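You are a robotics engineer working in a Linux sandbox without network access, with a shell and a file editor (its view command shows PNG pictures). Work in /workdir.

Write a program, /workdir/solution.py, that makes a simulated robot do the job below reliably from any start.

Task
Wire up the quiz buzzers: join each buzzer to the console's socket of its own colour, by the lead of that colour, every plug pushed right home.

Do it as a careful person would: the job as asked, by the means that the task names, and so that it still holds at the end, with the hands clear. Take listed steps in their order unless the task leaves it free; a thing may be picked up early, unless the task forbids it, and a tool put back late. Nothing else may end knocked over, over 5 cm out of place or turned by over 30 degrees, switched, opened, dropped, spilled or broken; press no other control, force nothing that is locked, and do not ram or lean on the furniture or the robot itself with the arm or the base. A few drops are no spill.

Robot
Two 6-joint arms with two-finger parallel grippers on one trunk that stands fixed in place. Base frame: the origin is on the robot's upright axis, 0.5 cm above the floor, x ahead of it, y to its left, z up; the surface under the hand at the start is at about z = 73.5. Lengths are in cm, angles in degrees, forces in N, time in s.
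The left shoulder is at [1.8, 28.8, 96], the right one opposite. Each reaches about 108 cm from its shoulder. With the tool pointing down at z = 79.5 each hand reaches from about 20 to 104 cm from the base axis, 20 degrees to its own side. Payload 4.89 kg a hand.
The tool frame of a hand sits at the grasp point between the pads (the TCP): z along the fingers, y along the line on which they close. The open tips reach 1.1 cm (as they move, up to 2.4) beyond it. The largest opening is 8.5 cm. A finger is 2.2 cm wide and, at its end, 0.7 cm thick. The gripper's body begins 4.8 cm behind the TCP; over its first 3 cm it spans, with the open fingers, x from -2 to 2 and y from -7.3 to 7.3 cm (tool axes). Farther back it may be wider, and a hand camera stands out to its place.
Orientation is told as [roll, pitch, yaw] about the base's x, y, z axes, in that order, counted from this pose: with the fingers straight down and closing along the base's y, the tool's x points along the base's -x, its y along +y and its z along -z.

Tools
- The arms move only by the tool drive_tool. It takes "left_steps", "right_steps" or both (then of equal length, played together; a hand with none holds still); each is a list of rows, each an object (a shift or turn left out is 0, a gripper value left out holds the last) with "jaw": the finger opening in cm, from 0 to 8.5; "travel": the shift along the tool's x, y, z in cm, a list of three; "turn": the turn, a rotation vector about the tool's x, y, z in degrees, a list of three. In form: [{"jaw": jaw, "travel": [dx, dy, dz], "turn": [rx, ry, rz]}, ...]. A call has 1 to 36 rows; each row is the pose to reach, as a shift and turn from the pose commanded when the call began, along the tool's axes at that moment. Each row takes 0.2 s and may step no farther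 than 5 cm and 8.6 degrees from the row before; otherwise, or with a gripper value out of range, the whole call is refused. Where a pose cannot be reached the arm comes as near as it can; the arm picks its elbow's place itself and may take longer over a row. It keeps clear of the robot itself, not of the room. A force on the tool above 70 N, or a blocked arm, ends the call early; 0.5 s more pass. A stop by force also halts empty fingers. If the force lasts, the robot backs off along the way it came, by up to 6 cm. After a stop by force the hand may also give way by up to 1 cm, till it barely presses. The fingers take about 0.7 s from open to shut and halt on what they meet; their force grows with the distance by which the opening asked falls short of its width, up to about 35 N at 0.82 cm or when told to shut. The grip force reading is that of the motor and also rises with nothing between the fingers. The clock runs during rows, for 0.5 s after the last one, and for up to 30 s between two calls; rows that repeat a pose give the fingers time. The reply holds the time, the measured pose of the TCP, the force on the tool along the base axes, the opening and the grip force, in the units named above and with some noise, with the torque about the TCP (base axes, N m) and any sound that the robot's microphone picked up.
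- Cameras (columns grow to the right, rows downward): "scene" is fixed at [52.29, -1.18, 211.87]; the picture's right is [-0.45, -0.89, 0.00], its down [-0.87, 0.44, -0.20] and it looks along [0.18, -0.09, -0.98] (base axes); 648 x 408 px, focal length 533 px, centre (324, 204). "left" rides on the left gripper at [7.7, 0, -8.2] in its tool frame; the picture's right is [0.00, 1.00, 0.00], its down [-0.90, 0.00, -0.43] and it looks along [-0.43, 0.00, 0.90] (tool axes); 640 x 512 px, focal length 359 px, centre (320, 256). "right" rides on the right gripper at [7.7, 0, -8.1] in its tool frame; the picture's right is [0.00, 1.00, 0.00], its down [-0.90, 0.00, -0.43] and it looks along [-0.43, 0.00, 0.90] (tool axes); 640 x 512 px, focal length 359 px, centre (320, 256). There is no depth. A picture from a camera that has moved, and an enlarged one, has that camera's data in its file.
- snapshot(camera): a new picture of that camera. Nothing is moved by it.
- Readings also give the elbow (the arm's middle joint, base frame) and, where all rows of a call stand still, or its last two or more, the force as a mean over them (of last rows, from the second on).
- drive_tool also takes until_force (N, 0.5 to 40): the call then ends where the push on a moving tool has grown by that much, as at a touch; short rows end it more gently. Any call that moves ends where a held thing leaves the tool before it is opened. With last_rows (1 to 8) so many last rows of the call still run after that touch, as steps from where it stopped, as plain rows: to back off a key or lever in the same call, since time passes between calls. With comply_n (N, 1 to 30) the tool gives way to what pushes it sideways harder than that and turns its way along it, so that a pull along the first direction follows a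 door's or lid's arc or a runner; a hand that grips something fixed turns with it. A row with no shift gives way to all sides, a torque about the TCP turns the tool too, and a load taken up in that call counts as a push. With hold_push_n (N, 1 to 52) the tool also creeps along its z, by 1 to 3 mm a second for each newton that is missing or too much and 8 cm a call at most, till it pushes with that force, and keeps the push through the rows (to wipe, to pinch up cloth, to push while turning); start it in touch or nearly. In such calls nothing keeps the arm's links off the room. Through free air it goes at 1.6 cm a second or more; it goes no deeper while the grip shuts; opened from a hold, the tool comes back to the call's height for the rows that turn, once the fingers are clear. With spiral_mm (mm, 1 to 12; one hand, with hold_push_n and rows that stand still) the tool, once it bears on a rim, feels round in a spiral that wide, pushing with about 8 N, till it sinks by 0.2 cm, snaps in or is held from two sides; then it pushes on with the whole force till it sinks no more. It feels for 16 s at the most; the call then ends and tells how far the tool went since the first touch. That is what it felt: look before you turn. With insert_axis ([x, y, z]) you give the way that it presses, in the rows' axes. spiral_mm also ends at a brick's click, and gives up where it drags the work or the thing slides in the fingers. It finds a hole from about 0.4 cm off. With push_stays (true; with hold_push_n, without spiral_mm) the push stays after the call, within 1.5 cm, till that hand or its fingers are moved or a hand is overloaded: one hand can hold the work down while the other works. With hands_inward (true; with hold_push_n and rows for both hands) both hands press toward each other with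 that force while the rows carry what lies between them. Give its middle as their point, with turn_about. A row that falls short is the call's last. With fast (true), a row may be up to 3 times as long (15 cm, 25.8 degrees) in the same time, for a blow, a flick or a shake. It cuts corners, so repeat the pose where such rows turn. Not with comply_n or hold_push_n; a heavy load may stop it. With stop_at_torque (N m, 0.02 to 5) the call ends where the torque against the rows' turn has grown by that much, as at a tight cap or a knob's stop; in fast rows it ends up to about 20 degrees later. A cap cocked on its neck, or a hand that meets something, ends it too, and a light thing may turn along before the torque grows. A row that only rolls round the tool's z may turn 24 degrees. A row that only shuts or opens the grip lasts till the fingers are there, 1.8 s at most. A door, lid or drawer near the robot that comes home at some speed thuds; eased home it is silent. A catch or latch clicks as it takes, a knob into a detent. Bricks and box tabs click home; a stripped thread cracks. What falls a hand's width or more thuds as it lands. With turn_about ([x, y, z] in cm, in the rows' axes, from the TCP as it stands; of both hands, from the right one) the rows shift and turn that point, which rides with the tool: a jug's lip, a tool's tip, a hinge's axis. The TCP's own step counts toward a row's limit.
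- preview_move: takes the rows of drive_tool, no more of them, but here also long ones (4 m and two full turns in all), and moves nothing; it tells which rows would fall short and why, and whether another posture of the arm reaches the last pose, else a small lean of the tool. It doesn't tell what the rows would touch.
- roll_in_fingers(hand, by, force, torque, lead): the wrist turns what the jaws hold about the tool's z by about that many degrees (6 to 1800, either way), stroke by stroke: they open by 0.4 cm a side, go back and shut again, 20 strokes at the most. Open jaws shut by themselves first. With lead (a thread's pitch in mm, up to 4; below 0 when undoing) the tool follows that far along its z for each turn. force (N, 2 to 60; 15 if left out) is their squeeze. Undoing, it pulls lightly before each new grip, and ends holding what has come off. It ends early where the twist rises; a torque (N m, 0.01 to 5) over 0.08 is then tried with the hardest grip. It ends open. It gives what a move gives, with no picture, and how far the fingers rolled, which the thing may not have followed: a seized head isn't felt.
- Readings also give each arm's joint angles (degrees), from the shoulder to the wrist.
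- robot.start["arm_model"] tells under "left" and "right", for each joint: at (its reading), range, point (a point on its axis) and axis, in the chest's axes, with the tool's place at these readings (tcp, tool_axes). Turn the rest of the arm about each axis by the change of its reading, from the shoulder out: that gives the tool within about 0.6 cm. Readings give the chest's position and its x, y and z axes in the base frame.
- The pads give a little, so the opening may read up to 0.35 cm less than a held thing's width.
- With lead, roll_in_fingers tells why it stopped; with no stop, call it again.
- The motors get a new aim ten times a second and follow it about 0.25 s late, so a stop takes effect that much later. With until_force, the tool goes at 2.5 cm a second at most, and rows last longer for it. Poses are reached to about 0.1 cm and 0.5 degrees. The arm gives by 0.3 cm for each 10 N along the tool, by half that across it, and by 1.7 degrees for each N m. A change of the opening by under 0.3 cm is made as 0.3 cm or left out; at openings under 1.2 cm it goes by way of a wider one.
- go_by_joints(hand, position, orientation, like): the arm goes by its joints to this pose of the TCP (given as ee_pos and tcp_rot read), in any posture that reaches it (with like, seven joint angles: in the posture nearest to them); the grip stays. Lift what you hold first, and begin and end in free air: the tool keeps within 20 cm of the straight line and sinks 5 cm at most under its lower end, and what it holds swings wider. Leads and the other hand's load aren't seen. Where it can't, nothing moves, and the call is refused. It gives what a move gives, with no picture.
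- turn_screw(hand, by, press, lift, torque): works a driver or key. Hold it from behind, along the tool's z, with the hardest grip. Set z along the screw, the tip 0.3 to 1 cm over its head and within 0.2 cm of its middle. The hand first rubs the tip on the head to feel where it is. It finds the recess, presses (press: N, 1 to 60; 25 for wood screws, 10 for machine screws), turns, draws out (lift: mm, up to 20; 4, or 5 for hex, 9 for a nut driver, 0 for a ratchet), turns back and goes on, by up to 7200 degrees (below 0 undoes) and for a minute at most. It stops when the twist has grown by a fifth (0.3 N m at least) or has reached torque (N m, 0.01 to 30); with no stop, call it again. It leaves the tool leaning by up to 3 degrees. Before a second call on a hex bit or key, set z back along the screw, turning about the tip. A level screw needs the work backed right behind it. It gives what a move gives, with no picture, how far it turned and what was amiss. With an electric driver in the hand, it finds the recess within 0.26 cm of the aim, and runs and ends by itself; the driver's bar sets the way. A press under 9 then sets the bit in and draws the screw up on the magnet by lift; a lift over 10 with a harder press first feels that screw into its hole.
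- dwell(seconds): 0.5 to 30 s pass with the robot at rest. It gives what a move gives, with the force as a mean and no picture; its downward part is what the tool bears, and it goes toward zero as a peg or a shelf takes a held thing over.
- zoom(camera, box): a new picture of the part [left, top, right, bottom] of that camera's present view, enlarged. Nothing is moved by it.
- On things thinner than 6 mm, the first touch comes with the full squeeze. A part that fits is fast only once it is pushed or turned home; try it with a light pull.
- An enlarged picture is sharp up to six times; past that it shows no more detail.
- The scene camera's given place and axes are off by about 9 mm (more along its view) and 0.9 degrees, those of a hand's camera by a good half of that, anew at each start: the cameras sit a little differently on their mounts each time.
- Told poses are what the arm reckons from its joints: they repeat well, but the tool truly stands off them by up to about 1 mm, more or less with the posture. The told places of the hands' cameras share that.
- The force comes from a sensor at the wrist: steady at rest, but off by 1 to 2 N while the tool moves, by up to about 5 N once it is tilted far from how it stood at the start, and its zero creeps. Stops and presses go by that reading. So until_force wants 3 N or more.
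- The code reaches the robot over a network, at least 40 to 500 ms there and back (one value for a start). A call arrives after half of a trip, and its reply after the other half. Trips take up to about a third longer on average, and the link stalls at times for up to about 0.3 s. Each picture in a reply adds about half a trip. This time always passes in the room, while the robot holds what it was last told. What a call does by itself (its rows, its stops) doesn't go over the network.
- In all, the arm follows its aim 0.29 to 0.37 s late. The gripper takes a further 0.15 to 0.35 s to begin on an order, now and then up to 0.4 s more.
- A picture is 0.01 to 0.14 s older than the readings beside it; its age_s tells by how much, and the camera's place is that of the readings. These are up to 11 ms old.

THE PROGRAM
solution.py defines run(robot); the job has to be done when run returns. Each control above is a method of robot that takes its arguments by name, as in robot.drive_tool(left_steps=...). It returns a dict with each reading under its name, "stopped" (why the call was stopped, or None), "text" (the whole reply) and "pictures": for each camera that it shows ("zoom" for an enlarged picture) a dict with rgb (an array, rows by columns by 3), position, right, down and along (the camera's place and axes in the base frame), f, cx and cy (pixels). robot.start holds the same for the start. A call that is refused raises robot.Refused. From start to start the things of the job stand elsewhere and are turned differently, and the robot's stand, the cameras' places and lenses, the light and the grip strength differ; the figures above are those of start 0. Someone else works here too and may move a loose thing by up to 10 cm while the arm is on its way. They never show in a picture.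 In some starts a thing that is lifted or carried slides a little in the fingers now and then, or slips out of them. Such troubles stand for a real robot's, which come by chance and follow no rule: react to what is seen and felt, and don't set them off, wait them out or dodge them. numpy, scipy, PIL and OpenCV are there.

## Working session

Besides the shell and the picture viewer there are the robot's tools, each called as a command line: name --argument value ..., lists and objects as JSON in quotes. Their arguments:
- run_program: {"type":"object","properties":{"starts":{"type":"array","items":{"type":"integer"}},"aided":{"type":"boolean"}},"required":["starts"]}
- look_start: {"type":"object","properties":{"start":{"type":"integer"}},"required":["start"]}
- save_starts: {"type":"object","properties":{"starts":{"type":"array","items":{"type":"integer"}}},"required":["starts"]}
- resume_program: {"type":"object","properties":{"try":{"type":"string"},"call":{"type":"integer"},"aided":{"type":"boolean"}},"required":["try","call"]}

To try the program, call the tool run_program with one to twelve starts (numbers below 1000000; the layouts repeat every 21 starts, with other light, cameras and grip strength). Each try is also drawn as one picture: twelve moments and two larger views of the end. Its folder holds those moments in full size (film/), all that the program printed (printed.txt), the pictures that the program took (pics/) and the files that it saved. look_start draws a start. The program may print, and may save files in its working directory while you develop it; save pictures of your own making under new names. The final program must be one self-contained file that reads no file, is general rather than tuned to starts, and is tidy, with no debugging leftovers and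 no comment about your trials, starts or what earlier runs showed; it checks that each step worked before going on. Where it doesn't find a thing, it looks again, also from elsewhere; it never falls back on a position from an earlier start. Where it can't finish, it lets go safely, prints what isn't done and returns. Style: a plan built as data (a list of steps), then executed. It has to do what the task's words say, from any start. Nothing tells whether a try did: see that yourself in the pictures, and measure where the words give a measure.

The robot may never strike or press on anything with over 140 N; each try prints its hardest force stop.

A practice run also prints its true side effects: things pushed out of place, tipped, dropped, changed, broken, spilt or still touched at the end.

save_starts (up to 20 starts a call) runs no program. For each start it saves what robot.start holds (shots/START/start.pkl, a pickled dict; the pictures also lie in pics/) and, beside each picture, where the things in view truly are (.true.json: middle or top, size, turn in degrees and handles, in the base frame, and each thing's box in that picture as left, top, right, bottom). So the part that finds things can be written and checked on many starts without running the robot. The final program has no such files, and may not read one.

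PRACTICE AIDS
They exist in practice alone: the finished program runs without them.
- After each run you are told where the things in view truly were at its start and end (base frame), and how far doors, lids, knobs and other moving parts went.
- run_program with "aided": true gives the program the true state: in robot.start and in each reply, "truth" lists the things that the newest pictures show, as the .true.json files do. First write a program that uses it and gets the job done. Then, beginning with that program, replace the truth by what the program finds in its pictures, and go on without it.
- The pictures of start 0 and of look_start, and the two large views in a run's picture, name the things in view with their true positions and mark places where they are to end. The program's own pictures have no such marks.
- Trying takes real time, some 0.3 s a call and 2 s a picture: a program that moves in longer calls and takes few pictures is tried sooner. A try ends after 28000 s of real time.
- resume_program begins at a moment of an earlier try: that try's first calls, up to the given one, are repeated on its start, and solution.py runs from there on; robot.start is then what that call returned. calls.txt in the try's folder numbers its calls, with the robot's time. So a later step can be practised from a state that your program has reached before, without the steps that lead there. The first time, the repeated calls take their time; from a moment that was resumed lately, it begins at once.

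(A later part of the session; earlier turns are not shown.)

View /workdir/out/a.png

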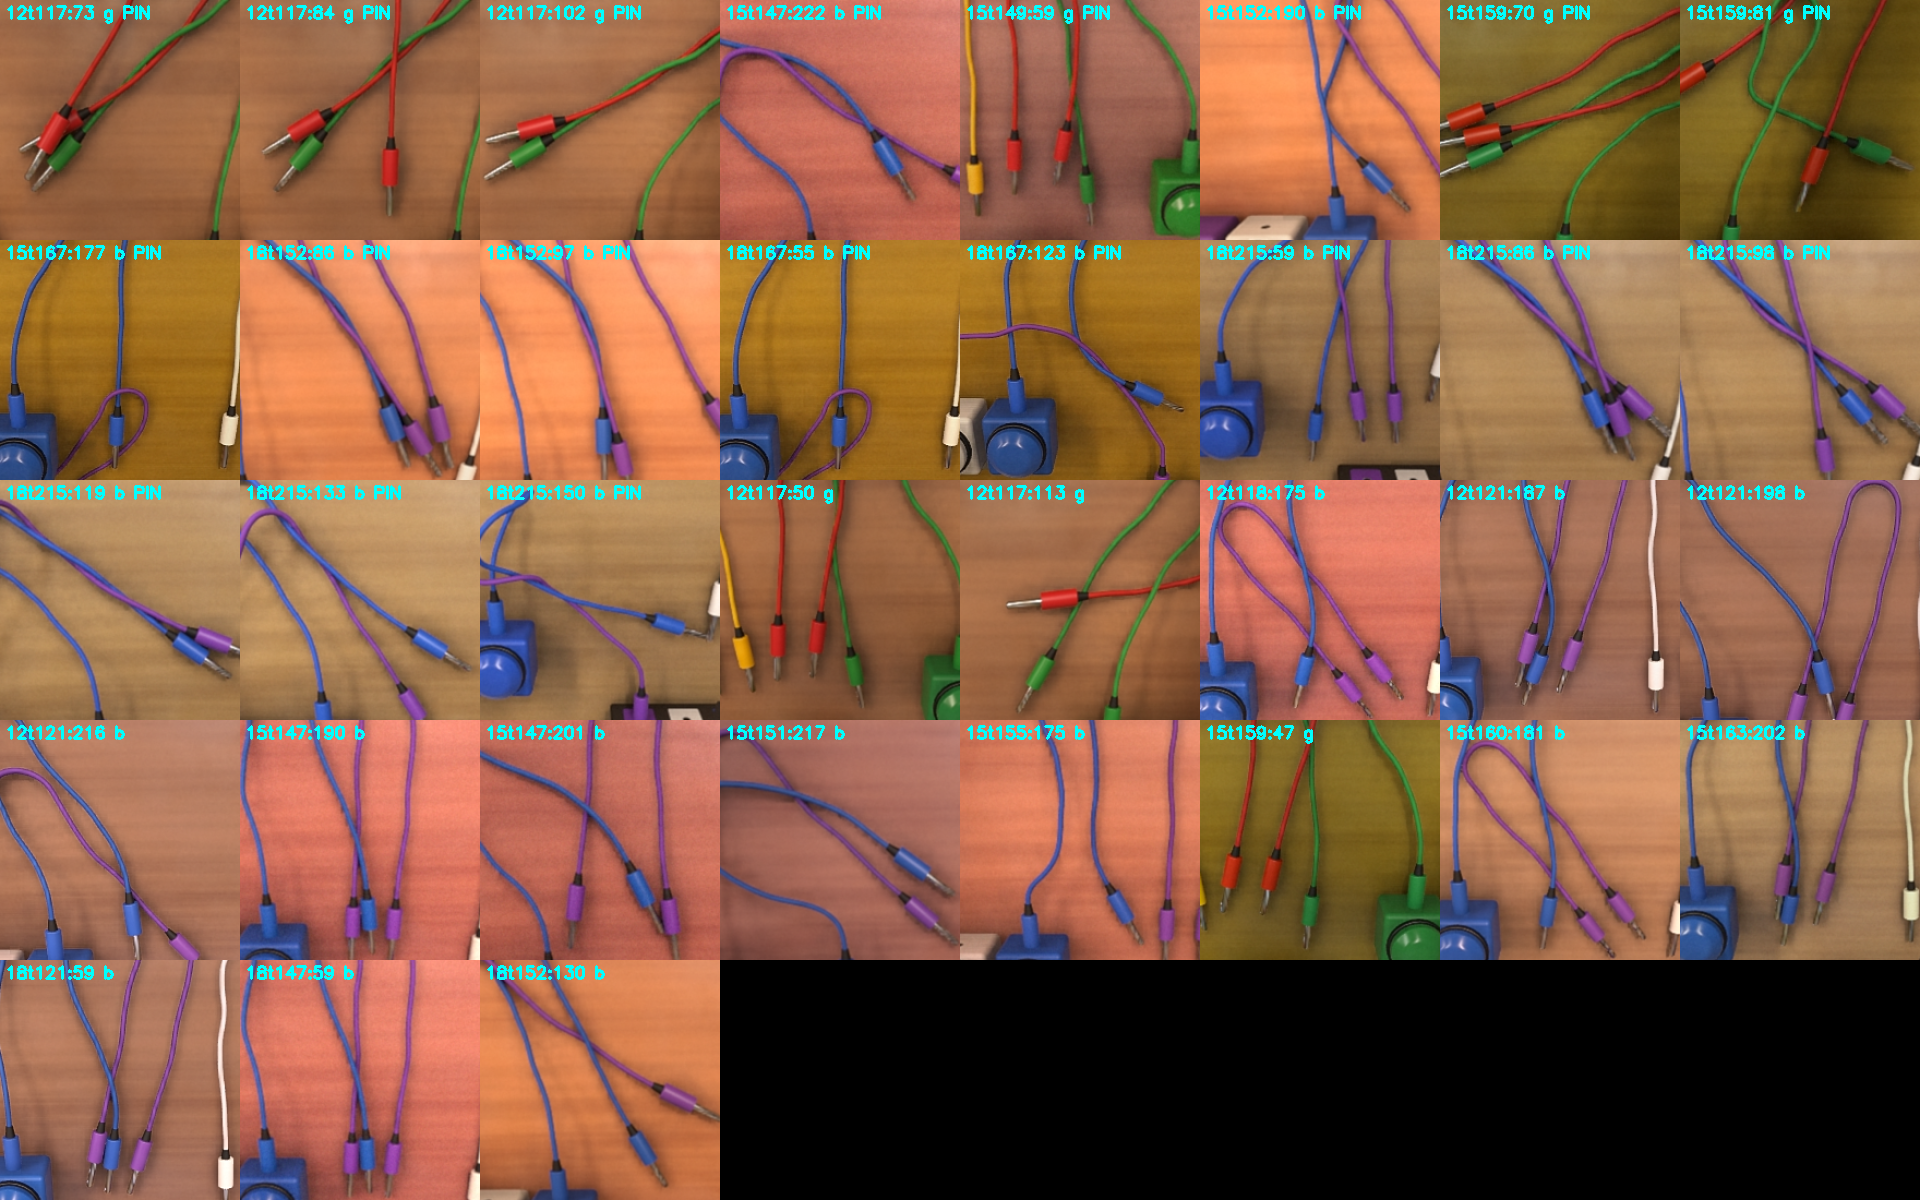

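```bash
cd /workdir; wc -l src/*.py; cat src/h_job.py src/i_plan.py
```

```text
  159 src/a_head.py
  158 src/b_hand.py
  152 src/c_sockets.py
  274 src/d_plugs.py
   81 src/e_room.py
   81 src/f_survey.py
  171 src/g_grasp.py
  356 src/h_job.py
   48 src/i_plan.py
 1480 total
# ---------------------------------------------------------------- the job

STAND_OFF = 1.8             # from the tip of the pin to the socket, while the hand takes aim
HOME_GAP = 0.25             # a plug that is home seems no farther out than this
CLEAR_FIT = {"buzzer": 0.68, "console": 0.58}
OVER_THE_LEADS = 16         # a plug carried this high keeps its cord from sweeping the table
# Where to look for a lead: x, y toward the side of its buzzer, and from how far.
SEARCH = ((-24, 17, 36), (-6, 20, 30), (-22, 34, 32), (-19, -15, 34), (-30, 12, 28), (-6, -20, 30))


class Wiring(Bench):
    """The steps of the job."""

    def __init__(self, robot):
        super().__init__(robot)
        self.tried = set()      # sockets that may hold a plug
        self.checked = set()    # sockets seen filled since a lead was last handled
        self.snapped = set()    # sockets in which a plug was heard to snap home
        self.missed = []        # for each try at the lead in hand: the places that it aimed at
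        self.pushes = Counter()
        self.overview = None    # the last wide view and its labels

    def is_home(self, name):
        """Whether the plug snapped and is seen home, or else shows no gap after hard pushes."""
        gap = self.gaps.get(name, np.inf)
        if name in self.snapped:
            return gap < HOME_GAP
        return gap < HOME_GAP / 2 and self.pushes[name] >= 2

    def hand_cost(self, hand, place):
        spare = hand.spare(frame(place, pitch=-18) @ FINGERS_DOWN)
        return 0.1 * max(0, 7 - spare) + 0.1 * hand.parked - 0.004 * hand.side * place[1]

    def hand_for(self, place):
        return min(self.ready, key=lambda hand: self.hand_cost(hand, place))

    def side_of(self, colour):
        return np.sign(self.sockets["buzzer", colour][1])

    def tethers(self, colour):
        return [self.sockets[name] for name in self.gaps if name[1] == colour]

    def best_grasp(self, name, view, labels, aimed=None):
        """The cheapest grasp in this view that brings a plug nearer to the socket, or None."""
        (kind, colour), socket, boxes = name, self.sockets[name], self.obstacles()
        outward = self.side_of(colour) * (1 if kind == "buzzer" else -1)
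        plugs = find_plugs(view, labels)
        hand_costs = {hand: self.hand_cost(hand, socket) + bool(aimed and hand is not aimed.hand)
                      for hand in self.ready}
        grasps = []
        for target in find_targets(view, labels, plugs, colour, self.tethers(colour), outward):
            crowd = functools.cache(functools.partial(crowding, view, labels, plugs, colour, target))
            detour = 0.1 * min(apart(target.pose, aimed.target.pose), 10) if aimed else 0
            for style in CORD_STYLES if target.behind else PLUG_STYLES:
                place = transform(target.pose, (style.along, 0, 0))
                misses = sum(np.hypot(*(places - place).T[:2]).min() < 1.3 for places in self.missed)
                cost = (target.cost + style.cost + detour + 3 * misses
                        + crowd(style.along, style.radius, style.aside, style.jaw))
                grasps += [Grasp(hand, target, style, place, cost + hand_costs[hand]) for hand in self.ready]
        return next((grasp for grasp in sorted(grasps, key=lambda grasp: grasp.cost)
                     if can_take(grasp.hand, grasp.target, grasp.style, socket, boxes)), None)

    def look_out(self, name, attempt=0):
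        """A wide view of the side on which the lead belongs, and its labels."""
        x, y, distance = SEARCH[attempt]
        place = np.array([x, self.side_of(name[1]) * y, 0])
        hand = self.hand_for(place if attempt else self.sockets[name])
        view = self.view_from(hand, place, distance, above=24)
        labels = self.labels(view, self.obstacles())
        if not attempt:
            self.overview = view, labels
        return view, labels

    def search(self, name):
        """Look for the lead from one place after another; gives the best grasp that was seen."""
        found = []
        for attempt in range(len(SEARCH)):
            found += filter(None, [self.best_grasp(name, *self.look_out(name, attempt))])
            if found and found[-1].target.cost < UNSEEN_COST - 1 + 2.5 * attempt:
                break
        if not found:
            raise Failed("no plug was found that can be taken")
        return min(found, key=lambda grasp: grasp.cost)

    def choose_grasp(self, name):
        """Look for the lead, then look at the chosen place from close above."""
        first = grasp = self.search(name)
        for tolerance in (4.5, 6, 9):
            aimed, (x, y, _) = grasp, grasp.target.pose[:3, 3]
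            view = self.view_from(aimed.hand, (min(x, -3), y, 0), 22, above=21)
            labels = self.labels(view, self.obstacles())
            grasp = self.best_grasp(name, view, labels, aimed)
            if grasp is None:
                break
            if grasp.hand is aimed.hand and apart(grasp.target.pose, aimed.target.pose) < tolerance:
                self.missed.append((first.place, grasp.place))
                return grasp, view, labels
        self.missed.append((first.place, aimed.place))
        raise Failed("the plug was not found from close above")

    def take(self, name):
        """Close the fingers on the lead, as near to the plug for this socket as there is room."""
        grasp, top_view, top_labels = self.choose_grasp(name)
        hand, target, style, *_ = grasp
        boxes, tool = self.obstacles(), grip_pose(target, style)
        hand.travel(tool @ frame((0, 0, -11)), tool @ frame((0, 0, -5.5)), jaw=style.jaw)
        if not target.behind:
            view = hand.look()
            seen = target._replace(pose=triangulate(top_view, view, target.pose))
            if likeness(view, self.labels(view, []), name[1], state_of(seen.pose)[None])[0] < 0.4:
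                raise Failed("the plug is no longer where it was")
            if room_for(grip_pose(seen, style), style.jaw, boxes) > 0.1:
                target, tool = seen, grip_pose(seen, style)
        self.close_on(hand, tool, style.jaw, 2 * style.radius)
        hand.held = in_hand(hand.pose, target.pose)
        ahead = 0 if target.behind else way_out(top_view, top_labels, target.pose, boxes)
        drawn = shifted(hand.pose, np.r_[ahead * target.pose[:2, 0], 0.5])
        if ahead and all(room_for(pose, 1.4, boxes) > 0.25 for pose in between(hand.pose, drawn, 1)):
            hand.feel(drawn, force=TUG)
        return grasp

    def close_on(self, hand, tool, jaw, width):
        """Lower the open fingers to this pose and shut them on something of such a width."""
        self.checked.clear()
        short = hand.feel(tool @ frame((0, 0, -4)), tool)
        if 0.3 < short < 1.6 and room_for(tool, jaw + 1, self.obstacles()) > 0.1:
            hand.grip(jaw + 1)
            hand.grip(jaw)
            short = hand.feel(tool)
        if short > 0.5:
            raise Failed("something is in the way of the fingers")
        hand.grip(0)
        if not -0.35 < hand.opening - width < 0.14:
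            hand.release()
            raise Failed("the fingers did not close on the lead")

    def carry(self, hand, goal, heights):
        """Lift what the hand holds, bring it round the fixed things and lower it to the goal."""
        start, boxes, width = hand.pose, self.obstacles(), hand.opening
        way = way_round(fingertips(start), fingertips(goal), self.sockets)
        covered = np.r_[0, np.cumsum(np.linalg.norm(np.diff(way, axis=0), axis=1))]
        first, last = tool_angles(start), tool_angles(goal)
        parts = np.linspace(0, 1, int(max(covered[-1] / 1.3, abs(last - first).max() / 6)) + 2)
        points = np.vstack([gripper_points(1.4), transform(hand.held, PLUG_POINTS)])
        from_tips = FINGERS_DOWN @ frame((0, 0, -FINGER_TIP))
        for height in heights:
            places = np.stack([np.interp(parts * covered[-1], covered, axis) for axis in way.T], axis=1)
            places[:, 2] = np.minimum(height, 9.5 + (1 - parts) * covered[-1])
            poses = [frame(place, *(first + part * (last - first))) @ from_tips
                     for part, place in zip(parts, places)]
            if all(clearance(transform(pose, points), boxes) > 0.6 for pose in poses):
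                break
        stopped = hand.move(*poses, goal, stride=1.5, until_force=TUG)
        if hand.opening < 0.7 * width:
            raise Failed("the lead slipped out of the fingers")
        if stopped and apart(hand.pose, goal) > 1.0:
            reached = np.argmin([apart(hand.pose, pose) for pose in poses])
            hand.move(poses[reached - 2] if reached > 2 else shifted(start, (0, 0, 0.5)), stride=1.0)
            raise Failed("the lead was caught on its way")

    def open_spots(self, colour, here, behind, wanted):
        """Where the plug that is now here might be laid, the best places first."""
        tethers = self.tethers(colour)
        loose = [plug.pose for plug in find_plugs(*self.overview) if plug.colour == colour][:2]
        loose.sort(key=lambda pose: apart(pose, here))
        other_ends = [tether[1] for tether in tethers] or [pose[1, 3] for pose in loose[1:]]
        # Beside the barrel, round the pin and farther out: what clutter costs, and the lead's own share.
        zones = ((grid(np.linspace(-2.5, 2, 12), np.linspace(-2.6, 2.6, 13)), 30, 0.4),
                 (grid(np.linspace(2, 6.5, 20), (-0.5, 0, 0.5)), 30, 0),
                 (grid(np.linspace(-5, 5.5, 20), np.linspace(-4, 4, 17)), 15, 0.2))

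        def cost(spot):
            x, y, _ = place = spot[:3, 3]
            crowded = sum(weight * clutter(*self.overview, transform(spot, zone), colour,
                                           own * (wanted is None)) for zone, weight, own in zones)
            taut = sum(max(0, np.linalg.norm(place - tether) - 24) for tether in tethers)
            crossed = sum(max(0, 3 - np.sign(here[1, 3] - end) * (y - end)) for end in other_ends)
            if wanted is None:
                away = (0.08 * apart(spot, here) + max(0, 4 - apart(spot, here))
                        + 0.01 * abs(heading(spot[:3, 0])) + 0.2 * bool(behind) * max(0, x + 5 - here[0, 3]))
            else:
                away = 0.5 * apart(spot, wanted) + 0.03 * abs(turn_of(inverse(wanted) @ spot)[2])
            return crowded + taut + crossed + away

        places = grid(range(-24, -7, 2), range(-36, 37, 2), (BARREL_RADIUS + 0.1,))
        return sorted((frame(place, yaw=yaw) for yaw in (0, -35, 35, -70, 70) for place in places), key=cost)

    def lay_clear(self, hand, name, behind=0, wanted=None):
        """Lay the held lead down with its plug in the open, where it can be taken firmly."""
        socket, boxes = self.sockets[name], self.obstacles()
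        for spot in self.open_spots(name[1], hand.pose @ hand.held @ frame((behind, 0, 0)), behind, wanted):
            tool = setting_down(spot @ frame((-min(behind, spot[0, 3] + 25), 0, 0)), hand.held)
            target = Target(spot, 0, 0)
            if (abs(tool_angles(tool)[2]) < WRIST_TURN and hand.reaches(tool)
                    and room_for(tool, 2.2, boxes) > 1
                    and room_for(grip_pose(target, BY_THE_BARREL), 2.2, boxes) > 2
                    and clearance(transform(spot, PLUG_POINTS), boxes) > 1
                    and any(can_take(other, target, BY_THE_BARREL._replace(tilt=24), socket, boxes)
                            for other in self.ready)):
                self.carry(hand, tool, (3, 6, 9.5))
                break
        self.let_go(hand)

    def let_go(self, hand):
        """Put down what the hand holds, off the fixed things."""
        if hand.held is None:
            return
        points = transform(hand.pose, np.vstack([gripper_points(2.2), transform(hand.held, PLUG_POINTS)]))
        down = np.array([0, 0, min(0.3 - points[:, 2].min(), 0)])
        for aside in sorted(grid(range(-12, 1, 2), range(-6, 7, 2)), key=np.linalg.norm):
            if hand.opening > 0.05 and all(clearance(points + step, self.obstacles()) > 0.2 for step in
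                                           (aside / 2, aside, aside + down / 2, aside + down)):
                hand.feel(shifted(hand.pose, aside), shifted(hand.pose, aside + down))
                break
        hand.release()

    def aim(self, hand, name):
        """Measure how the plug sits in the fingers; gives the hole as this hand sees it.

        Where the plug hardly shows against the socket's face, it is also held up to be seen.
        """
        socket, stand = self.sockets[name], hand.pose
        view = hand.look_at_plug()
        hole = hole_middle(view, name[1], socket)
        if hole is None or np.linalg.norm(hole - socket) > 0.18:
            hole = socket
        views = [painted_over(view, hole)]
        held, fit = fit_in_fingers(views, hand.held)
        if fit < CLEAR_FIT[name[0]]:
            hand.move(shifted(stand, (0, 0, 10)), until_force=TUG)
            views.append(hand.look_at_plug())
            hand.move(stand, until_force=TUG)
            held, fit = fit_in_fingers(views, hand.held)
        if fit < 0.4:
            raise Failed("the plug cannot be made out in the fingers")
        hand.held = held
        tool = before(socket, hand.held, SEATED - PIN_TIP + 1)
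        if not -42 < tool_angles(tool)[1] < 0 or room_for(tool, 1.4, self.obstacles()) < 0:
            raise Failed("the plug has slid in the fingers")
        return hole

    def insert(self, hand, name):
        """Ease the pin into the hole, aiming anew wherever it meets the face."""
        for offset in ((0, 0, 0), (0, 0, 0), (0, 0, 0.25), (0, 0, -0.25), (0, 0.25, 0), (0, -0.25, 0)):
            hole = self.aim(hand, name) + offset
            self.tried.add(name)
            gaps = np.r_[1.0, np.linspace(0.4, -0.4, 8), np.linspace(-0.6, -1.6, 5)]
            if hand.feel(*(before(hole, hand.held, gap) for gap in gaps), force=TUG) < 1.0:
                return
            hand.move(before(hole, hand.held, STAND_OFF), stride=0.5)
        raise Failed("the pin did not find the hole")

    def push_home(self, hand, gap=None):
        """Push the plug in by this gap, or as hard as the hand may; then ease off and let go."""
        if gap is None:
            hand.drive([{}] * 12, hold_push_n=52, insert_axis=hand.pose[0, :3].tolist())
        else:
            hand.move(shifted(hand.pose, (gap + 1.3, 0, 0)), stride=0.13, until_force=40)
        hand.move(shifted(hand.pose, (ARM_GIVE * min(hand.force[0], 0), 0, 0)), stride=0.3)
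        hand.release()

    def push_again(self, name):
        """Take a plug that sticks part way in its socket, and push it home.

        If the fingers slide along the barrel, every third try pushes it from behind.
        """
        socket = self.sockets[name]
        hand = self.use(self.hand_for(socket))
        self.pushes[name] += 1
        style = BY_THE_BARREL if self.pushes[name] % 3 else FROM_BEHIND
        plug = Target(frame(socket - (SEATED + self.gaps[name], 0, 0)), 0, 0)
        tool = grip_pose(plug, style)
        hand.travel(tool @ frame((0, 0, -8)), tool @ frame((0, 0, -5)), jaw=style.jaw)
        self.close_on(hand, tool, style.jaw, 2 * style.radius)
        self.push_home(hand)

    def inspect(self, name):
        """Look at a socket and note whether it holds a plug, and how far that is from home."""
        socket, gaps = self.sockets[name], []
        hand = self.hand_for(socket)
        for yaw, tilt, above in ((0, 15, 14), (25, 18, 8), (-25, 18, 8)):
            view = self.view_from(hand, socket - (3, 0, 0), 20, yaw=yaw, tilt=tilt, above=above)
            gap = plug_gap(view, self.labels(view, []), name[1], socket)
            gaps += [] if gap is None else [gap]
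            if len(gaps) > 1 or min(gaps, default=np.inf) < HOME_GAP:
                self.gaps[name] = min(gaps)
                self.checked.add(name)
                return
        self.gaps.pop(name, None)

    def connect(self, name):
        """Get a plug of the socket's colour home in it."""
        if name not in self.sockets:
            raise Failed("the socket was not found")
        if name in self.tried - self.checked:
            self.inspect(name)
        if self.is_home(name):
            return
        for hand in self.hands:
            hand.heard_snap = False
        if name in self.gaps:
            self.push_again(name)
        else:
            self.tried -= {name} - self.snapped
            self.fetch_and_insert(name)
        if any(hand.heard_snap for hand in self.hands):
            self.snapped.add(name)
        self.inspect(name)
        if not self.is_home(name):
            raise Failed("the plug is not home")
        self.missed.clear()

    def fetch_and_insert(self, name):
        for _ in range(3):
            hand, target, style, *_ = self.take(name)
            if style.firm:
                break
            self.lay_clear(hand, name, target.behind)
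        else:
            raise Failed("the plug does not come to lie in the open")
        goal = before(self.sockets[name], hand.held, STAND_OFF)
        trailing = not self.tethers(name[1]) and abs(goal[1, 3] - hand.pose[1, 3]) > 13
        self.carry(hand, goal, (OVER_THE_LEADS,) if trailing else (6.5, 9.5))
        try:
            self.insert(hand, name)
        except Failed:
            if hand.opening > BARREL_RADIUS:
                self.lay_clear(hand, name)
            raise
        self.push_home(hand, self.sockets[name][0] - SEATED - (hand.pose @ hand.held)[0, 3])

    def set_aside(self, name, slack):
        """Get the free plug of a lead before the place where other leads will be strung.

        It is left alone if it lies no more than the slack behind the place meant for it.
        """
        buzzer, side = ("buzzer", name[1]), self.side_of(name[1])
        wanted = frame(self.sockets[buzzer] * (1, 1, 0) - (14, 5 * side, 0), yaw=-70 * side)

        def out_of_the_way():
            return any(plug.colour == name[1] and transform(plug.pose - wanted, (PIN_TIP, 0, 0))[0] < slack
                       for plug in find_plugs(*self.look_out(name)))

        if buzzer not in self.gaps or name in self.gaps or out_of_the_way():
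            return
        hand, target, *_ = self.take(name)
        self.lay_clear(hand, name, target.behind, wanted)
        self.missed.clear()
        if not out_of_the_way():
            raise Failed("the plug still lies in the way")

    def withdraw(self):
        for hand in self.hands:
            hand.park()


# ---------------------------------------------------------------- the plan

Step = namedtuple("Step", "action arguments tries")


def wiring_plan(sockets):
    """The steps, in an order in which finished leads cover none of the plugs still to be taken.

    On each side the lead of the nearest buzzer goes first, and its other plug is kept aside
    while the console's sockets are filled from the outside in.  At the end all sockets are gone
    over again, and what is not home is mended.
    """
    plan = []
    for side in (1, -1):
        colours = sorted((colour for (kind, colour), place in sockets.items()
                          if kind == "buzzer" and side * place[1] > 0 and ("console", colour) in sockets),
                         key=lambda colour: side * sockets["buzzer", colour][1])
        plan += [Step(Wiring.connect, [("buzzer", colour)], 8) for colour in colours[:1]]
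        for colour in sorted(colours, key=lambda colour: -side * sockets["console", colour][1]):
            if colour != colours[0]:
                plan += [Step(Wiring.set_aside, [("console", colours[0]), 3.5], 2),
                         Step(Wiring.connect, [("buzzer", colour)], 8),
                         Step(Wiring.set_aside, [("console", colours[0]), 9], 1)]
            plan += [Step(Wiring.connect, [("console", colour)], 8)]
    review = [Step(Wiring.connect, [name], 4) for name in sorted(sockets, key=lambda name: sockets[name][1])
              if ("buzzer", name[1]) in sockets]
    return plan + 2 * review + [Step(Wiring.withdraw, [], 3)]


def execute(job, plan):
    for step in plan:
        for _ in range(step.tries):
            try:
                for hand in job.ready:
                    job.let_go(hand)
                step.action(job, *step.arguments)
                break
            except Failed as reason:
                print(step.action.__name__, *itertools.chain(*step.arguments[:1]), "-", reason)


def run(robot):
    job = Wiring(robot)
    execute(job, [Step(Wiring.survey, [], 3)])
    execute(job, wiring_plan(job.sockets))
    undone = [f"{colour} {kind} plug" for colour in COLOURS for kind in ("buzzer", "console")
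              if not job.is_home((kind, colour))]
    print("Not home: " + ", ".join(undone) if undone else "All twelve plugs are home.")
```

```bash
cd /workdir; cat src/g_grasp.py; cat dev/t23.py; cat dev/right.py; cat dev/mk.sh
```

```text
# ---------------------------------------------------------------- choosing a grasp

# A plug, or a piece of cord so far behind the middle of its barrel, with x toward the pin.
Target = namedtuple("Target", "pose behind cost")
# A way to take a target: where along it, the radius that it has there, and how the hand stands.
# Only a firm one will do to push the plug home; the others bring it out into the open.
Style = namedtuple("Style", "firm along radius aside jaw tilt roll turn cost")
Grasp = namedtuple("Grasp", "hand target style place cost")
UNSEEN_COST = 6             # of a cord whose plug is not in view
WRONG_END_COST = 9

PLUG_STYLES = [
    Style(True, along, BARREL_RADIUS, 0, jaw, tilt, roll, 0,
          0.5 * abs(along + 0.3) + 0.04 * abs(tilt - 18) + 0.1 * abs(roll) + 2.2 - jaw)
    for along, tilt, roll, jaw in itertools.product(
        (-0.3, 0.15, -0.7), (18, 24, 12, 30), (0, -7, 7), (2.2, 1.9))
] + [
    Style(False, along, BARREL_RADIUS, 0, 1.9, tilt, roll, turn,
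          4 + 0.4 * abs(along + 0.3) + 0.03 * abs(tilt - 10) + 0.1 * abs(roll) + turn / 360)
    for along, tilt, roll, turn in itertools.product(
        (-0.3, -1.0, -1.6, 0.5, 1.3), (10, 0, 20, 30, -10), (0, -8, 8, -14, 14), (0, 180))
] + [
    Style(False, along, radius, aside, 1.4, tilt, roll, turn,
          2 + abs(along) + abs(aside) + 0.05 * abs(tilt) + 0.1 * abs(roll) + turn / 360)
    for (along, radius), aside, tilt, roll, turn in itertools.product(
        ((3.0, PIN_RADIUS), (4.0, PIN_RADIUS), (4.7, PIN_RADIUS), (-3.0, 0.37)),
        (0, -0.25, 0.25), (0, 10, -14), (0, -12, 12), (0, 180))
]
CORD_STYLES = [
    Style(False, 0, CORD_RADIUS, aside, jaw, tilt, 0, turn, 6.2 + 0.08 * tilt + abs(aside) - jaw)
    for (jaw, aside), tilt, turn in itertools.product(
        ((1.7, 0), (1.25, 0), (1.25, -0.3), (1.25, 0.3)), (0, 8, 16), (0, 180))
]
BY_THE_BARREL = PLUG_STYLES[0]
FROM_BEHIND = BY_THE_BARREL._replace(along=-3.0, radius=0.39, jaw=2.0, tilt=8)


def tool_angles(tool):
    return Rotation.from_matrix((tool @ FINGERS_DOWN)[:3, :3]).as_euler("xyz", degrees=True)


def fingertips(tool):
    return transform(tool, (0, 0, FINGER_TIP))


def grip_pose(target, style):
    """The tool pose with the fingertips as far round the target as the table lets them go."""
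    lean = np.radians(style.tilt)
    depth = FINGER_TIP + (FINGER_HALF_WIDTH * abs(np.sin(lean)) - 0.9) / np.cos(lean)
    tool = (target.pose @ frame((style.along, style.aside, 0), roll=style.roll)
            @ frame(pitch=-style.tilt, yaw=style.turn) @ FINGERS_DOWN @ frame((0, 0, -depth)))
    extent = np.array([FINGER_HALF_WIDTH, style.jaw / 2 + FINGER_THICKNESS, FINGER_TIP])
    lowest = transform(tool, corners((-extent, extent)))[:, 2].min()
    floor = -0.12 if target.behind else 0.08
    return tool @ frame((0, 0, max(0, floor - lowest) / tool[2, 2]))


def in_hand(tool, plug):
    """The plug's pose in the tool frame once the pads have centred it."""
    relative = inverse(tool) @ plug
    along = unit(relative[:3, 0] * (1, 0, 1))
    across = np.array([0, -np.sign(along[0]), 0])
    held = frame(relative[:3, 3] * (1, 0, 1))
    held[:3, :3] = np.stack([along, across, np.cross(along, across)], axis=1)
    return held


def bite(held):
    """The length of barrel that lies between the pads."""
    axis = transform(held, grid(np.linspace(-BARREL_HALF, BARREL_HALF, 64), (0,)))
    return 2 * BARREL_HALF * np.mean((abs(axis[:, 0]) < FINGER_HALF_WIDTH) & (axis[:, 2] < FINGER_TIP - 0.1))


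def before(socket, held, gap):
    """The tool pose that has the tip of the held plug's pin so far before the socket."""
    return frame(socket - (PIN_TIP + gap, 0, 0)) @ inverse(held)


def setting_down(spot, held):
    """The tool pose that has the held lead just over this spot, with the hand fairly upright."""
    roll, pitch, yaw = tool_angles(spot @ inverse(held))
    tool = frame(roll=roll, pitch=np.clip(pitch, -35, 20), yaw=yaw) @ FINGERS_DOWN
    lowest = transform(tool, np.vstack([gripper_points(2.2), transform(held, PLUG_POINTS)]))[:, 2].min()
    return shifted(tool, np.r_[(spot - tool @ held)[:2, 3], 0.7 - lowest])


def can_plug(hand, held, socket):
    tool = before(socket, held, SEATED - PIN_TIP)
    _, pitch, yaw = tool_angles(tool)
    return abs(yaw) < 10 and -38 < pitch < -9 and hand.reaches(tool)


def can_take(hand, target, style, socket, boxes):
    tool = grip_pose(target, style)
    held = in_hand(tool, target.pose)
    if style.radius == BARREL_RADIUS and bite(held) < (1.1 if style.firm else 0.35):
        return False
    return (abs(tool_angles(tool)[2]) < WRIST_TURN and hand.reaches(tool)
            and (not style.firm or can_plug(hand, held, socket))
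            and room_for(tool, style.jaw, boxes) > 0.25)


def clutter(view, labels, points, colour=None, own=1.0):
    """The share of these points at which something lies on the table."""
    worth = np.array([own if name == colour else 1 for name in COLOURS] + [0, 0.5, 0.25, 0.1])
    return worth[view.sample(labels, points, HIDDEN)].mean()


def crowding(view, labels, plugs, colour, target, along, radius, aside, jaw):
    """The cost of what lies between and under the fingers, and of what lies across the target."""
    def patch(half_length, sideways):
        return transform(target.pose, grid(along + np.linspace(-half_length, half_length, 11), sideways))

    outer, cost = jaw / 2 + FINGER_THICKNESS, 0
    for side in (-1, 1):
        swept = np.linspace(side * (radius + 0.25), aside + side * (outer + 0.1), 5)
        cost += 11 * clutter(view, labels, patch(1.25, swept))
        cost += 2.5 * clutter(view, labels, patch(0.8, aside + side * (outer + np.array([0.35, 0.7]))))
    across = view.sample(labels, patch(1.25, np.linspace(-0.5, 0.5, 4) * radius), HIDDEN)
    cost += 15 * np.mean((across < TABLE) & (across != COLOURS.index(colour)))
    axis = grid(np.linspace(SLEEVE_END + 0.4, PIN_TIP - 0.2, 17), (0,))
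    margin = np.where(abs(axis[:, 0]) < BARREL_HALF, 0.5, 0.2)
    for plug in plugs:
        if apart(plug.pose, target.pose) > 0.5:
            x, y, _ = np.abs(transform(inverse(target.pose) @ plug.pose, axis) - (along, aside, 0)).T
            cost += 8 * np.any((x < FINGER_HALF_WIDTH + 0.2) & (y < outer + margin))
    return cost


def way_out(view, labels, plug, boxes):
    """How far ahead to draw the plug from under a cord or a fixed thing before it is lifted."""
    def strips(start, end, height):
        return [transform(plug, grid(np.linspace(start, end, 18), (side * 0.55, side * 0.8))) + (0, 0, height)
                for side in (-1, 1)]

    if clearance(np.vstack(strips(SLEEVE_END, 0.5, 2.5)), boxes) < 0:
        return 4
    crossed = any(all(np.sum(view.sample(labels, strip, HIDDEN) < TABLE) > 1
                      for strip in strips(start, PIN_TIP + 0.6, height)) for start, height in ((2, 0), (3, 2)))
    return -3.5 * (crossed or clearance(np.vstack(strips(0.5, PIN_TIP, 2.5)), boxes) < 0)


def pinned_down(view, labels, plug):
    """Whether another lead lies over the cord behind this plug."""
    cord = trace_cord(view, labels, plug.colour, plug.pose, 14)
    sections = [transform(pose, grid((along,), (-0.15, 0, 0.15)))
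                for pose in [plug.pose @ frame((SLEEVE_END, 0, 0))] + cord for along in np.arange(-0.5, 0.5, 0.1)]
    seen = view.sample(labels, np.array(sections), HIDDEN)
    return np.any((seen != COLOURS.index(plug.colour)).all(axis=1) & (seen[:, 1] < TABLE))


def find_targets(view, labels, plugs, colour, seated, outward):
    """The loose plugs of this colour and the pieces of cord by which they can be drawn.

    Of two loose plugs the one that lies farther outward comes first, or the cord would loop.
    """
    plugs = [plug for plug in plugs if plug.colour == colour][:2 - len(seated)]
    targets = []
    for plug in plugs:
        cost = WRONG_END_COST * any(outward * (other.pose[1, 3] - plug.pose[1, 3]) > 0.8 for other in plugs)
        targets.append(Target(plug.pose, 0, cost + 6 * max(0, 0.85 - plug.score)))
        for length, pose in enumerate(trace_cord(view, labels, colour, plug.pose, 16)[1:], 2):
            targets.append(Target(pose, length - SLEEVE_END, cost + 0.5 + 0.2 * length))
    for socket in [] if plugs else seated:
        cord = trace_cord(view, labels, colour, frame(socket - (SEATED, 0, 0)), CORD_LENGTH - 2)
        for length, pose in enumerate(cord[17:], 18):
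            behind = CORD_LENGTH - length - SLEEVE_END
            targets.append(Target(pose @ frame(yaw=180), behind, UNSEEN_COST + 0.1 * behind))
    return targets


from views import *
import multiprocessing as mp
def one(f):
    run=f.split('/')[3];want={};cur=None;last=-9;out=[]
    for l in open(f):
        if '===' in l: cur=l.split('===')[1].strip()
        if 'look view_from<' in l and any(k in l for k in('choose','search','look_out')) and cur:
            n=int(l[1:].split()[0])
            if n-last>5 and ('aside' in cur or 'purple' in cur or 'red' in cur): want[n]='green' if 'green' in cur or 'red' in cur else 'blue'
            last=n
    for n,v in views(run,lambda d:d['n'] in want).items():
        b=bench_of(v);L=b.labels(v,b.obstacles())
        for p in find_plugs(v,L):
            if p.colour==want[n] and transform(p.pose,(PIN_TIP,0,0))[0]>-19:
                r=pinned_down(v,L,p);c=trace_cord(v,L,p.colour,p.pose,14)
                near=v.sample(L,np.array([transform(q,grid((0,),np.linspace(-.9,.9,9))) for q in c+[p.pose]]),HIDDEN)
                if r or ((near<TABLE)&(near!=COLOURS.index(p.colour))).sum()>1:
                    x,y=np.clip(v.project(transform(p.pose,(-7,0,0))).astype(int)-110,0,(420,292))
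                    out.append((r,v.rgb[y:y+220,x:x+220],'%s:%d %s %s'%(run[1:3]+run[8:],n,p.colour[0],'PIN' if r else '')))
                else: out.append(None)
                break
    return out
R=sum(mp.Pool(2).map(one,sorted(sum((glob.glob('/workdir/runs/%s_start*/log.txt'%a) for a in sys.argv[1:]),[]))),[])
print(len(R));R=sorted(filter(None,R),key=lambda r:not r[0]);print(len(R))
mont([r[1] for r in R],'/workdir/out/a.png',8,(240,240),[r[2] for r in R])
_wp=wiring_plan
def wiring_plan(sockets):
    return [s for s in _wp(sockets) if s.tries!=4 and (not s.arguments or s.arguments[0][1] in('blue','white','purple'))]
cd /workdir; cat src/*.py $@ dev/wrap.py > solution.py; python3 -c "import ast;ast.parse(open('solution.py').read())"; python3 -m pyflakes solution.py 2>/dev/null | head
```

```bash
cd /workdir; cat dev/ed.py; cat src/a_head.py src/b_hand.py
```

```text
def sub(f,a,b):
    p='/workdir/'+f;s=open(p).read();assert s.count(a)==1,(f,s.count(a),a);open(p,'w').write(s.replace(a,b))
def span(f,a,z,b):
    p='/workdir/'+f;s=open(p).read();assert s.count(a)==1,(f,s.count(a),a);i=s.index(a);j=s.index(z,i) if z else len(s);open(p,'w').write(s[:i]+b+s[j:])
"""Wire up the quiz buzzers: each lead joins a buzzer to the console socket of its colour.

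Lengths are in cm, angles in degrees, forces in N.  Poses are 4 x 4 matrices in the bench
frame: its origin is on the table under the middle of the console's row of sockets, x points
into the sockets, y to the left, z up.  A plug's frame sits in the middle of its barrel, with
x toward the tip of its pin.
"""
import copy
import functools
import itertools
from collections import Counter, namedtuple

import cv2
import numpy as np
from scipy.optimize import least_squares
from scipy.spatial.transform import Rotation

COLOURS = ("red", "yellow", "green", "blue", "white", "purple")

# The things.
TABLE_ROUGHLY = 74.0
SOCKET_HEIGHT = 3.2
CONSOLE_PITCH = 4.8
WORK_AREA = ((-33, -52, 0), (11, 52, 9))
BARREL_RADIUS, PIN_RADIUS, CORD_RADIUS = 0.7, 0.31, 0.21
SLEEVE_END, BARREL_HALF, PIN_TIP = -2.6, 1.6, 4.4
CORD_LENGTH = 35
SEATED = 1.4                # from the middle of a plug that is home to the mouth of its socket

# The robot.
FINGER_TIP = 2.45           # beyond the TCP, with the jaws nearly shut
FINGER_HALF_WIDTH = 1.1
FINGER_THICKNESS = 0.75
JAW_OPEN = 8.5
TRAVEL_HEIGHT = 12.5
REACH_SPARE = 1.5           # an arm is kept this far from full stretch
WRIST_TURN = 115
ARM_GIVE = 0.017            # cm for each newton
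TOUCH, TUG = 4, 7           # forces that end an approach, and a carry


class Failed(Exception):
    """A step did not work out; it may be tried again."""


# ---------------------------------------------------------------- geometry

def frame(position=(0, 0, 0), roll=0, pitch=0, yaw=0):
    pose = np.eye(4)
    pose[:3, :3] = Rotation.from_euler("xyz", [roll, pitch, yaw], degrees=True).as_matrix()
    pose[:3, 3] = position
    return pose


inverse = np.linalg.inv
FINGERS_DOWN = np.diag([-1.0, 1.0, -1.0, 1.0])


def transform(pose, points):
    return np.asarray(points, float) @ pose[:3, :3].T + pose[:3, 3]


def shifted(pose, by):
    return frame(by) @ pose


def unit(vectors):
    return vectors / np.linalg.norm(vectors, axis=-1, keepdims=True)


def heading(vector):
    return float(np.degrees(np.arctan2(vector[1], vector[0])))


def turn_of(pose):
    return Rotation.from_matrix(pose[:3, :3]).as_rotvec(degrees=True)


def between(start, end, stride, swing=7.0):
    """Evenly spaced poses after start, up to and including end."""
    travel, turn = end[:3, 3] - start[:3, 3], turn_of(inverse(start) @ end)
    count = int(max(np.linalg.norm(travel) / stride, np.linalg.norm(turn) / swing)) + 1
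    poses = []
    for part in np.arange(1, count + 1) / count:
        pose = shifted(start, travel * part)
        pose[:3, :3] = start[:3, :3] @ Rotation.from_rotvec(turn * part, degrees=True).as_matrix()
        poses.append(pose)
    return poses


def through(poses, stride):
    return [pose for leg in zip(poses, poses[1:]) for pose in between(*leg, stride)]


def apart(first, second):
    return float(np.linalg.norm(first[:3, 3] - second[:3, 3]))


def grid(xs, ys, zs=(0,)):
    return np.array(list(itertools.product(xs, ys, zs)), float)


def corners(box):
    return grid(*zip(*box))


def smoothed(rgb):
    return cv2.GaussianBlur(rgb.astype(np.float32), (0, 0), 0.7)


class View:
    """A picture and the pose of its camera (x right, y down, z along the view)."""

    def __init__(self, picture):
        self.rgb = np.ascontiguousarray(picture["rgb"], np.uint8)
        self.focal = picture["f"]
        self.centre = np.array([picture["cx"], picture["cy"]]) - 0.5
        axes = np.stack([picture[name] for name in ("right", "down", "along")], axis=1)
        self.told = frame(picture["position"])
        self.told[:3, :3] = Rotation.from_matrix(axes).as_matrix()
        self.camera = self.told
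        self.tool = self.opening = None
        self.smooth = smoothed(self.rgb)

    @property
    def eye(self):
        return self.camera[:3, 3]

    def within(self, pose):
        """The same view, told in the frame of this pose."""
        view = copy.copy(self)
        view.camera = inverse(pose) @ self.camera
        return view

    def project(self, points):
        local = (np.asarray(points) - self.eye) @ self.camera[:3, :3]
        return self.centre + self.focal * local[..., :2] / np.maximum(local[..., 2:], 0.5)

    def rays(self, pixels):
        flat = (np.asarray(pixels, float) - self.centre) / self.focal
        return flat @ self.camera[:3, :2].T + self.camera[:3, 2]

    def on_plane(self, pixels, level, axis=2):
        """Where the pixels' rays meet the plane on which this coordinate has this value."""
        rays = self.rays(pixels)
        return self.eye + rays * ((level - self.eye[axis]) / rays[..., axis])[..., None]

    def scale(self, points):
        """Pixels per cm at these points."""
        return self.focal / ((np.asarray(points) - self.eye) @ self.camera[:3, 2])

    def sample(self, image, points, outside=0):
        """The image's values at these points: blended for floats, the nearest for labels."""
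        pixels = self.project(points).astype(np.float32)
        mode = cv2.INTER_LINEAR if image.dtype == np.float32 else cv2.INTER_NEAREST
        values = cv2.remap(image, pixels.reshape(len(pixels), -1, 2), None, mode, borderValue=outside)
        return values.reshape(pixels.shape[:-1] + image.shape[2:])


# ---------------------------------------------------------------- a hand

class Hand:
    """One arm with its gripper and camera, driven in the bench frame."""

    def __init__(self, robot, name):
        self.robot, self.name = robot, name
        self.side = 1 if name == "left" else -1
        self.reply = robot.start
        self.bench = np.eye(4)      # the bench frame in the base frame, as this arm has it
        self.fix = np.eye(4)        # the true camera in the told camera's frame
        self.first_view = View(robot.start["pictures"][name])
        self.mount = inverse(self.pose) @ self.first_view.told
        self.held = None            # the plug that the hand carries, in the tool frame
        self.rest = frame((50, 36 * self.side, TABLE_ROUGHLY + 32)) @ FINGERS_DOWN
        self.parked = False
        self.wary = False           # a cord may hang on the hand since it was down among them
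        self.heard_snap = False
        self.boxes = []             # the fixed things
        model = robot.start["arm_model"][name]
        joints, axes = np.array(model["point"]), np.array(model["axis"])
        self.shoulder = joints[0] + robot.start["chest position"]
        self.links = sum(np.linalg.norm(np.cross(joints[b] - joints[a], axes[1]))
                         for a, b in ((0, 3), (3, 4)))
        self.sideways = (joints[6] - joints[0]) @ axes[1]
        self.wrist = abs((joints[6] - joints[5]) @ axes[5])
        self.length = abs((model["tcp"] - joints[5]) @ axes[6])

    def reading(self, what):
        return self.reply[f"{self.name}_{what}"]

    @property
    def pose(self):
        told = frame(self.reading("ee_pos"), *self.reading("tcp_rot")) @ FINGERS_DOWN
        return inverse(self.bench) @ told

    @property
    def force(self):
        return np.asarray(self.reading("force"), float) @ self.bench[:3, :3]

    @property
    def opening(self):
        return self.reading("gripper_width")

    def spare(self, pose):
        """How far the arm is from full stretch with the tool at this pose."""
        pose = self.bench @ pose
        wrist = pose[:3, 3] - self.length * pose[:3, 2] - self.shoulder
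        out = np.sqrt(max(wrist[0] ** 2 + wrist[1] ** 2 - self.sideways ** 2, 1.0))
        plane = frame(yaw=heading(wrist) - heading((out, self.sideways)))[:3, :3]
        link = self.wrist * unit(np.cross(plane[:, 1], -pose[:3, 2])) @ plane
        return self.links - np.hypot(out - link[0], wrist[2] - link[2])

    def reaches(self, pose):
        return self.spare(pose) >= REACH_SPARE

    def drive(self, rows, **options):
        self.parked = False
        try:
            self.reply = self.robot.drive_tool(**{f"{self.name}_steps": rows}, **options)
        except self.robot.Refused as refusal:
            raise Failed(f"a move was refused: {refusal}") from refusal
        self.heard_snap |= "snap" in self.reply["text"].partition("heard:")[2]
        return self.reply["stopped"]

    def move(self, *waypoints, stride=4.0, jaw=None, **options):
        """Go through the waypoints in straight lines; gives why it stopped early, or None."""
        origin = self.pose
        poses = through((origin,) + waypoints, stride)
        grip = {} if jaw is None else {"jaw": jaw}
        for first in range(0, len(poses), 36):
            batch = poses[first:first + 36]
            steps = [inverse(origin) @ pose for pose in batch]
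            rows = [{"travel": step[:3, 3].tolist(), "turn": turn_of(step).tolist(), **grip}
                    for step in steps]
            if self.drive(rows, **options):
                break
            origin = batch[-1]
        return self.reply["stopped"]

    def feel(self, *waypoints, force=TOUCH):
        """Move in short rows and stop at a touch; gives how far the tool is from the end."""
        self.move(*waypoints, stride=0.5, until_force=force)
        return apart(self.pose, waypoints[-1])

    def travel(self, *waypoints, jaw=None):
        """Rise above the things on the table, then move.

        Where a cord holds the hand back, it returns and steps aside before it tries again.
        """
        for swerve in (0, 0, 70, -70, 180, 0):
            start = self.pose
            rise = max(TRAVEL_HEIGHT - start[2, 3], 0)
            risen = start @ frame((0, 0, rise / start[2, 2]))
            self.wary |= rise > 5.5
            guard = {"until_force": TUG} if self.wary else {}
            caught_low = rise > 0.5 and self.move(risen, **guard)
            if not caught_low and not self.move(*waypoints, jaw=jaw, **guard):
                self.wary &= self.pose[2, 3] < 22
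                return
            aside = frame(yaw=heading(self.force) + swerve)[:3, 0] * (2 if rise > 0.5 else 6)
            self.move(*([] if caught_low else [risen]), start, stride=1.0)
            if room_for(shifted(start, aside), self.opening, self.boxes) > 0.3:
                self.feel(shifted(start, aside))
        raise Failed(f"the {self.name} arm was stopped on its way")

    def grip(self, opening):
        self.drive([{"jaw": opening}])

    def release(self):
        self.grip(float(np.clip(self.opening + 0.8, 1.3, JAW_OPEN)))
        self.held = None

    def park(self):
        if not self.parked:
            self.travel(inverse(self.bench) @ self.rest)
            self.parked = True

    def look(self, closely_at=None):
        if closely_at is None:
            picture = self.robot.snapshot(camera=self.name)["pictures"][self.name]
        else:
            lens = copy.copy(self.first_view)
            lens.camera = self.pose @ self.mount @ self.fix
            size = np.array(lens.rgb.shape[1::-1])
            part = size * 3 // 8
            corner = np.clip(lens.project(closely_at) - part / 2, 0, size - part).astype(int)
            box = np.r_[corner, corner + part].tolist()
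            picture = self.robot.zoom(camera=self.name, box=box)["pictures"]["zoom"]
        view = View(picture)
        view.opening = self.opening
        return self.place(view)

    def look_at_plug(self):
        return self.look(transform(self.pose @ self.held, (0.8, 0, 0)))

    def place(self, view):
        """Set a view of this hand's camera in the bench frame."""
        view.camera = inverse(self.bench) @ view.told @ self.fix
        view.tool = inverse(self.bench) @ view.told @ inverse(self.mount)
        return view

    def viewpoint(self, target, distance, yaw=0, tilt=0, above=10):
        """A tool pose that shows the target so many degrees above the picture's middle.

        Where the arm falls short, it is moved toward the shoulder.
        """
        pose = frame(target, pitch=-tilt, yaw=yaw) @ FINGERS_DOWN
        camera = pose @ self.mount @ self.fix @ frame(roll=above)
        pose = shifted(pose, target - transform(camera, (0, 0, distance)))
        inward = unit((transform(inverse(self.bench), self.shoulder) - pose[:3, 3]) * (1, 1, 0))
        for _ in range(60):
            if self.reaches(pose):
                break
            pose = shifted(pose, inward)
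        return pose
```

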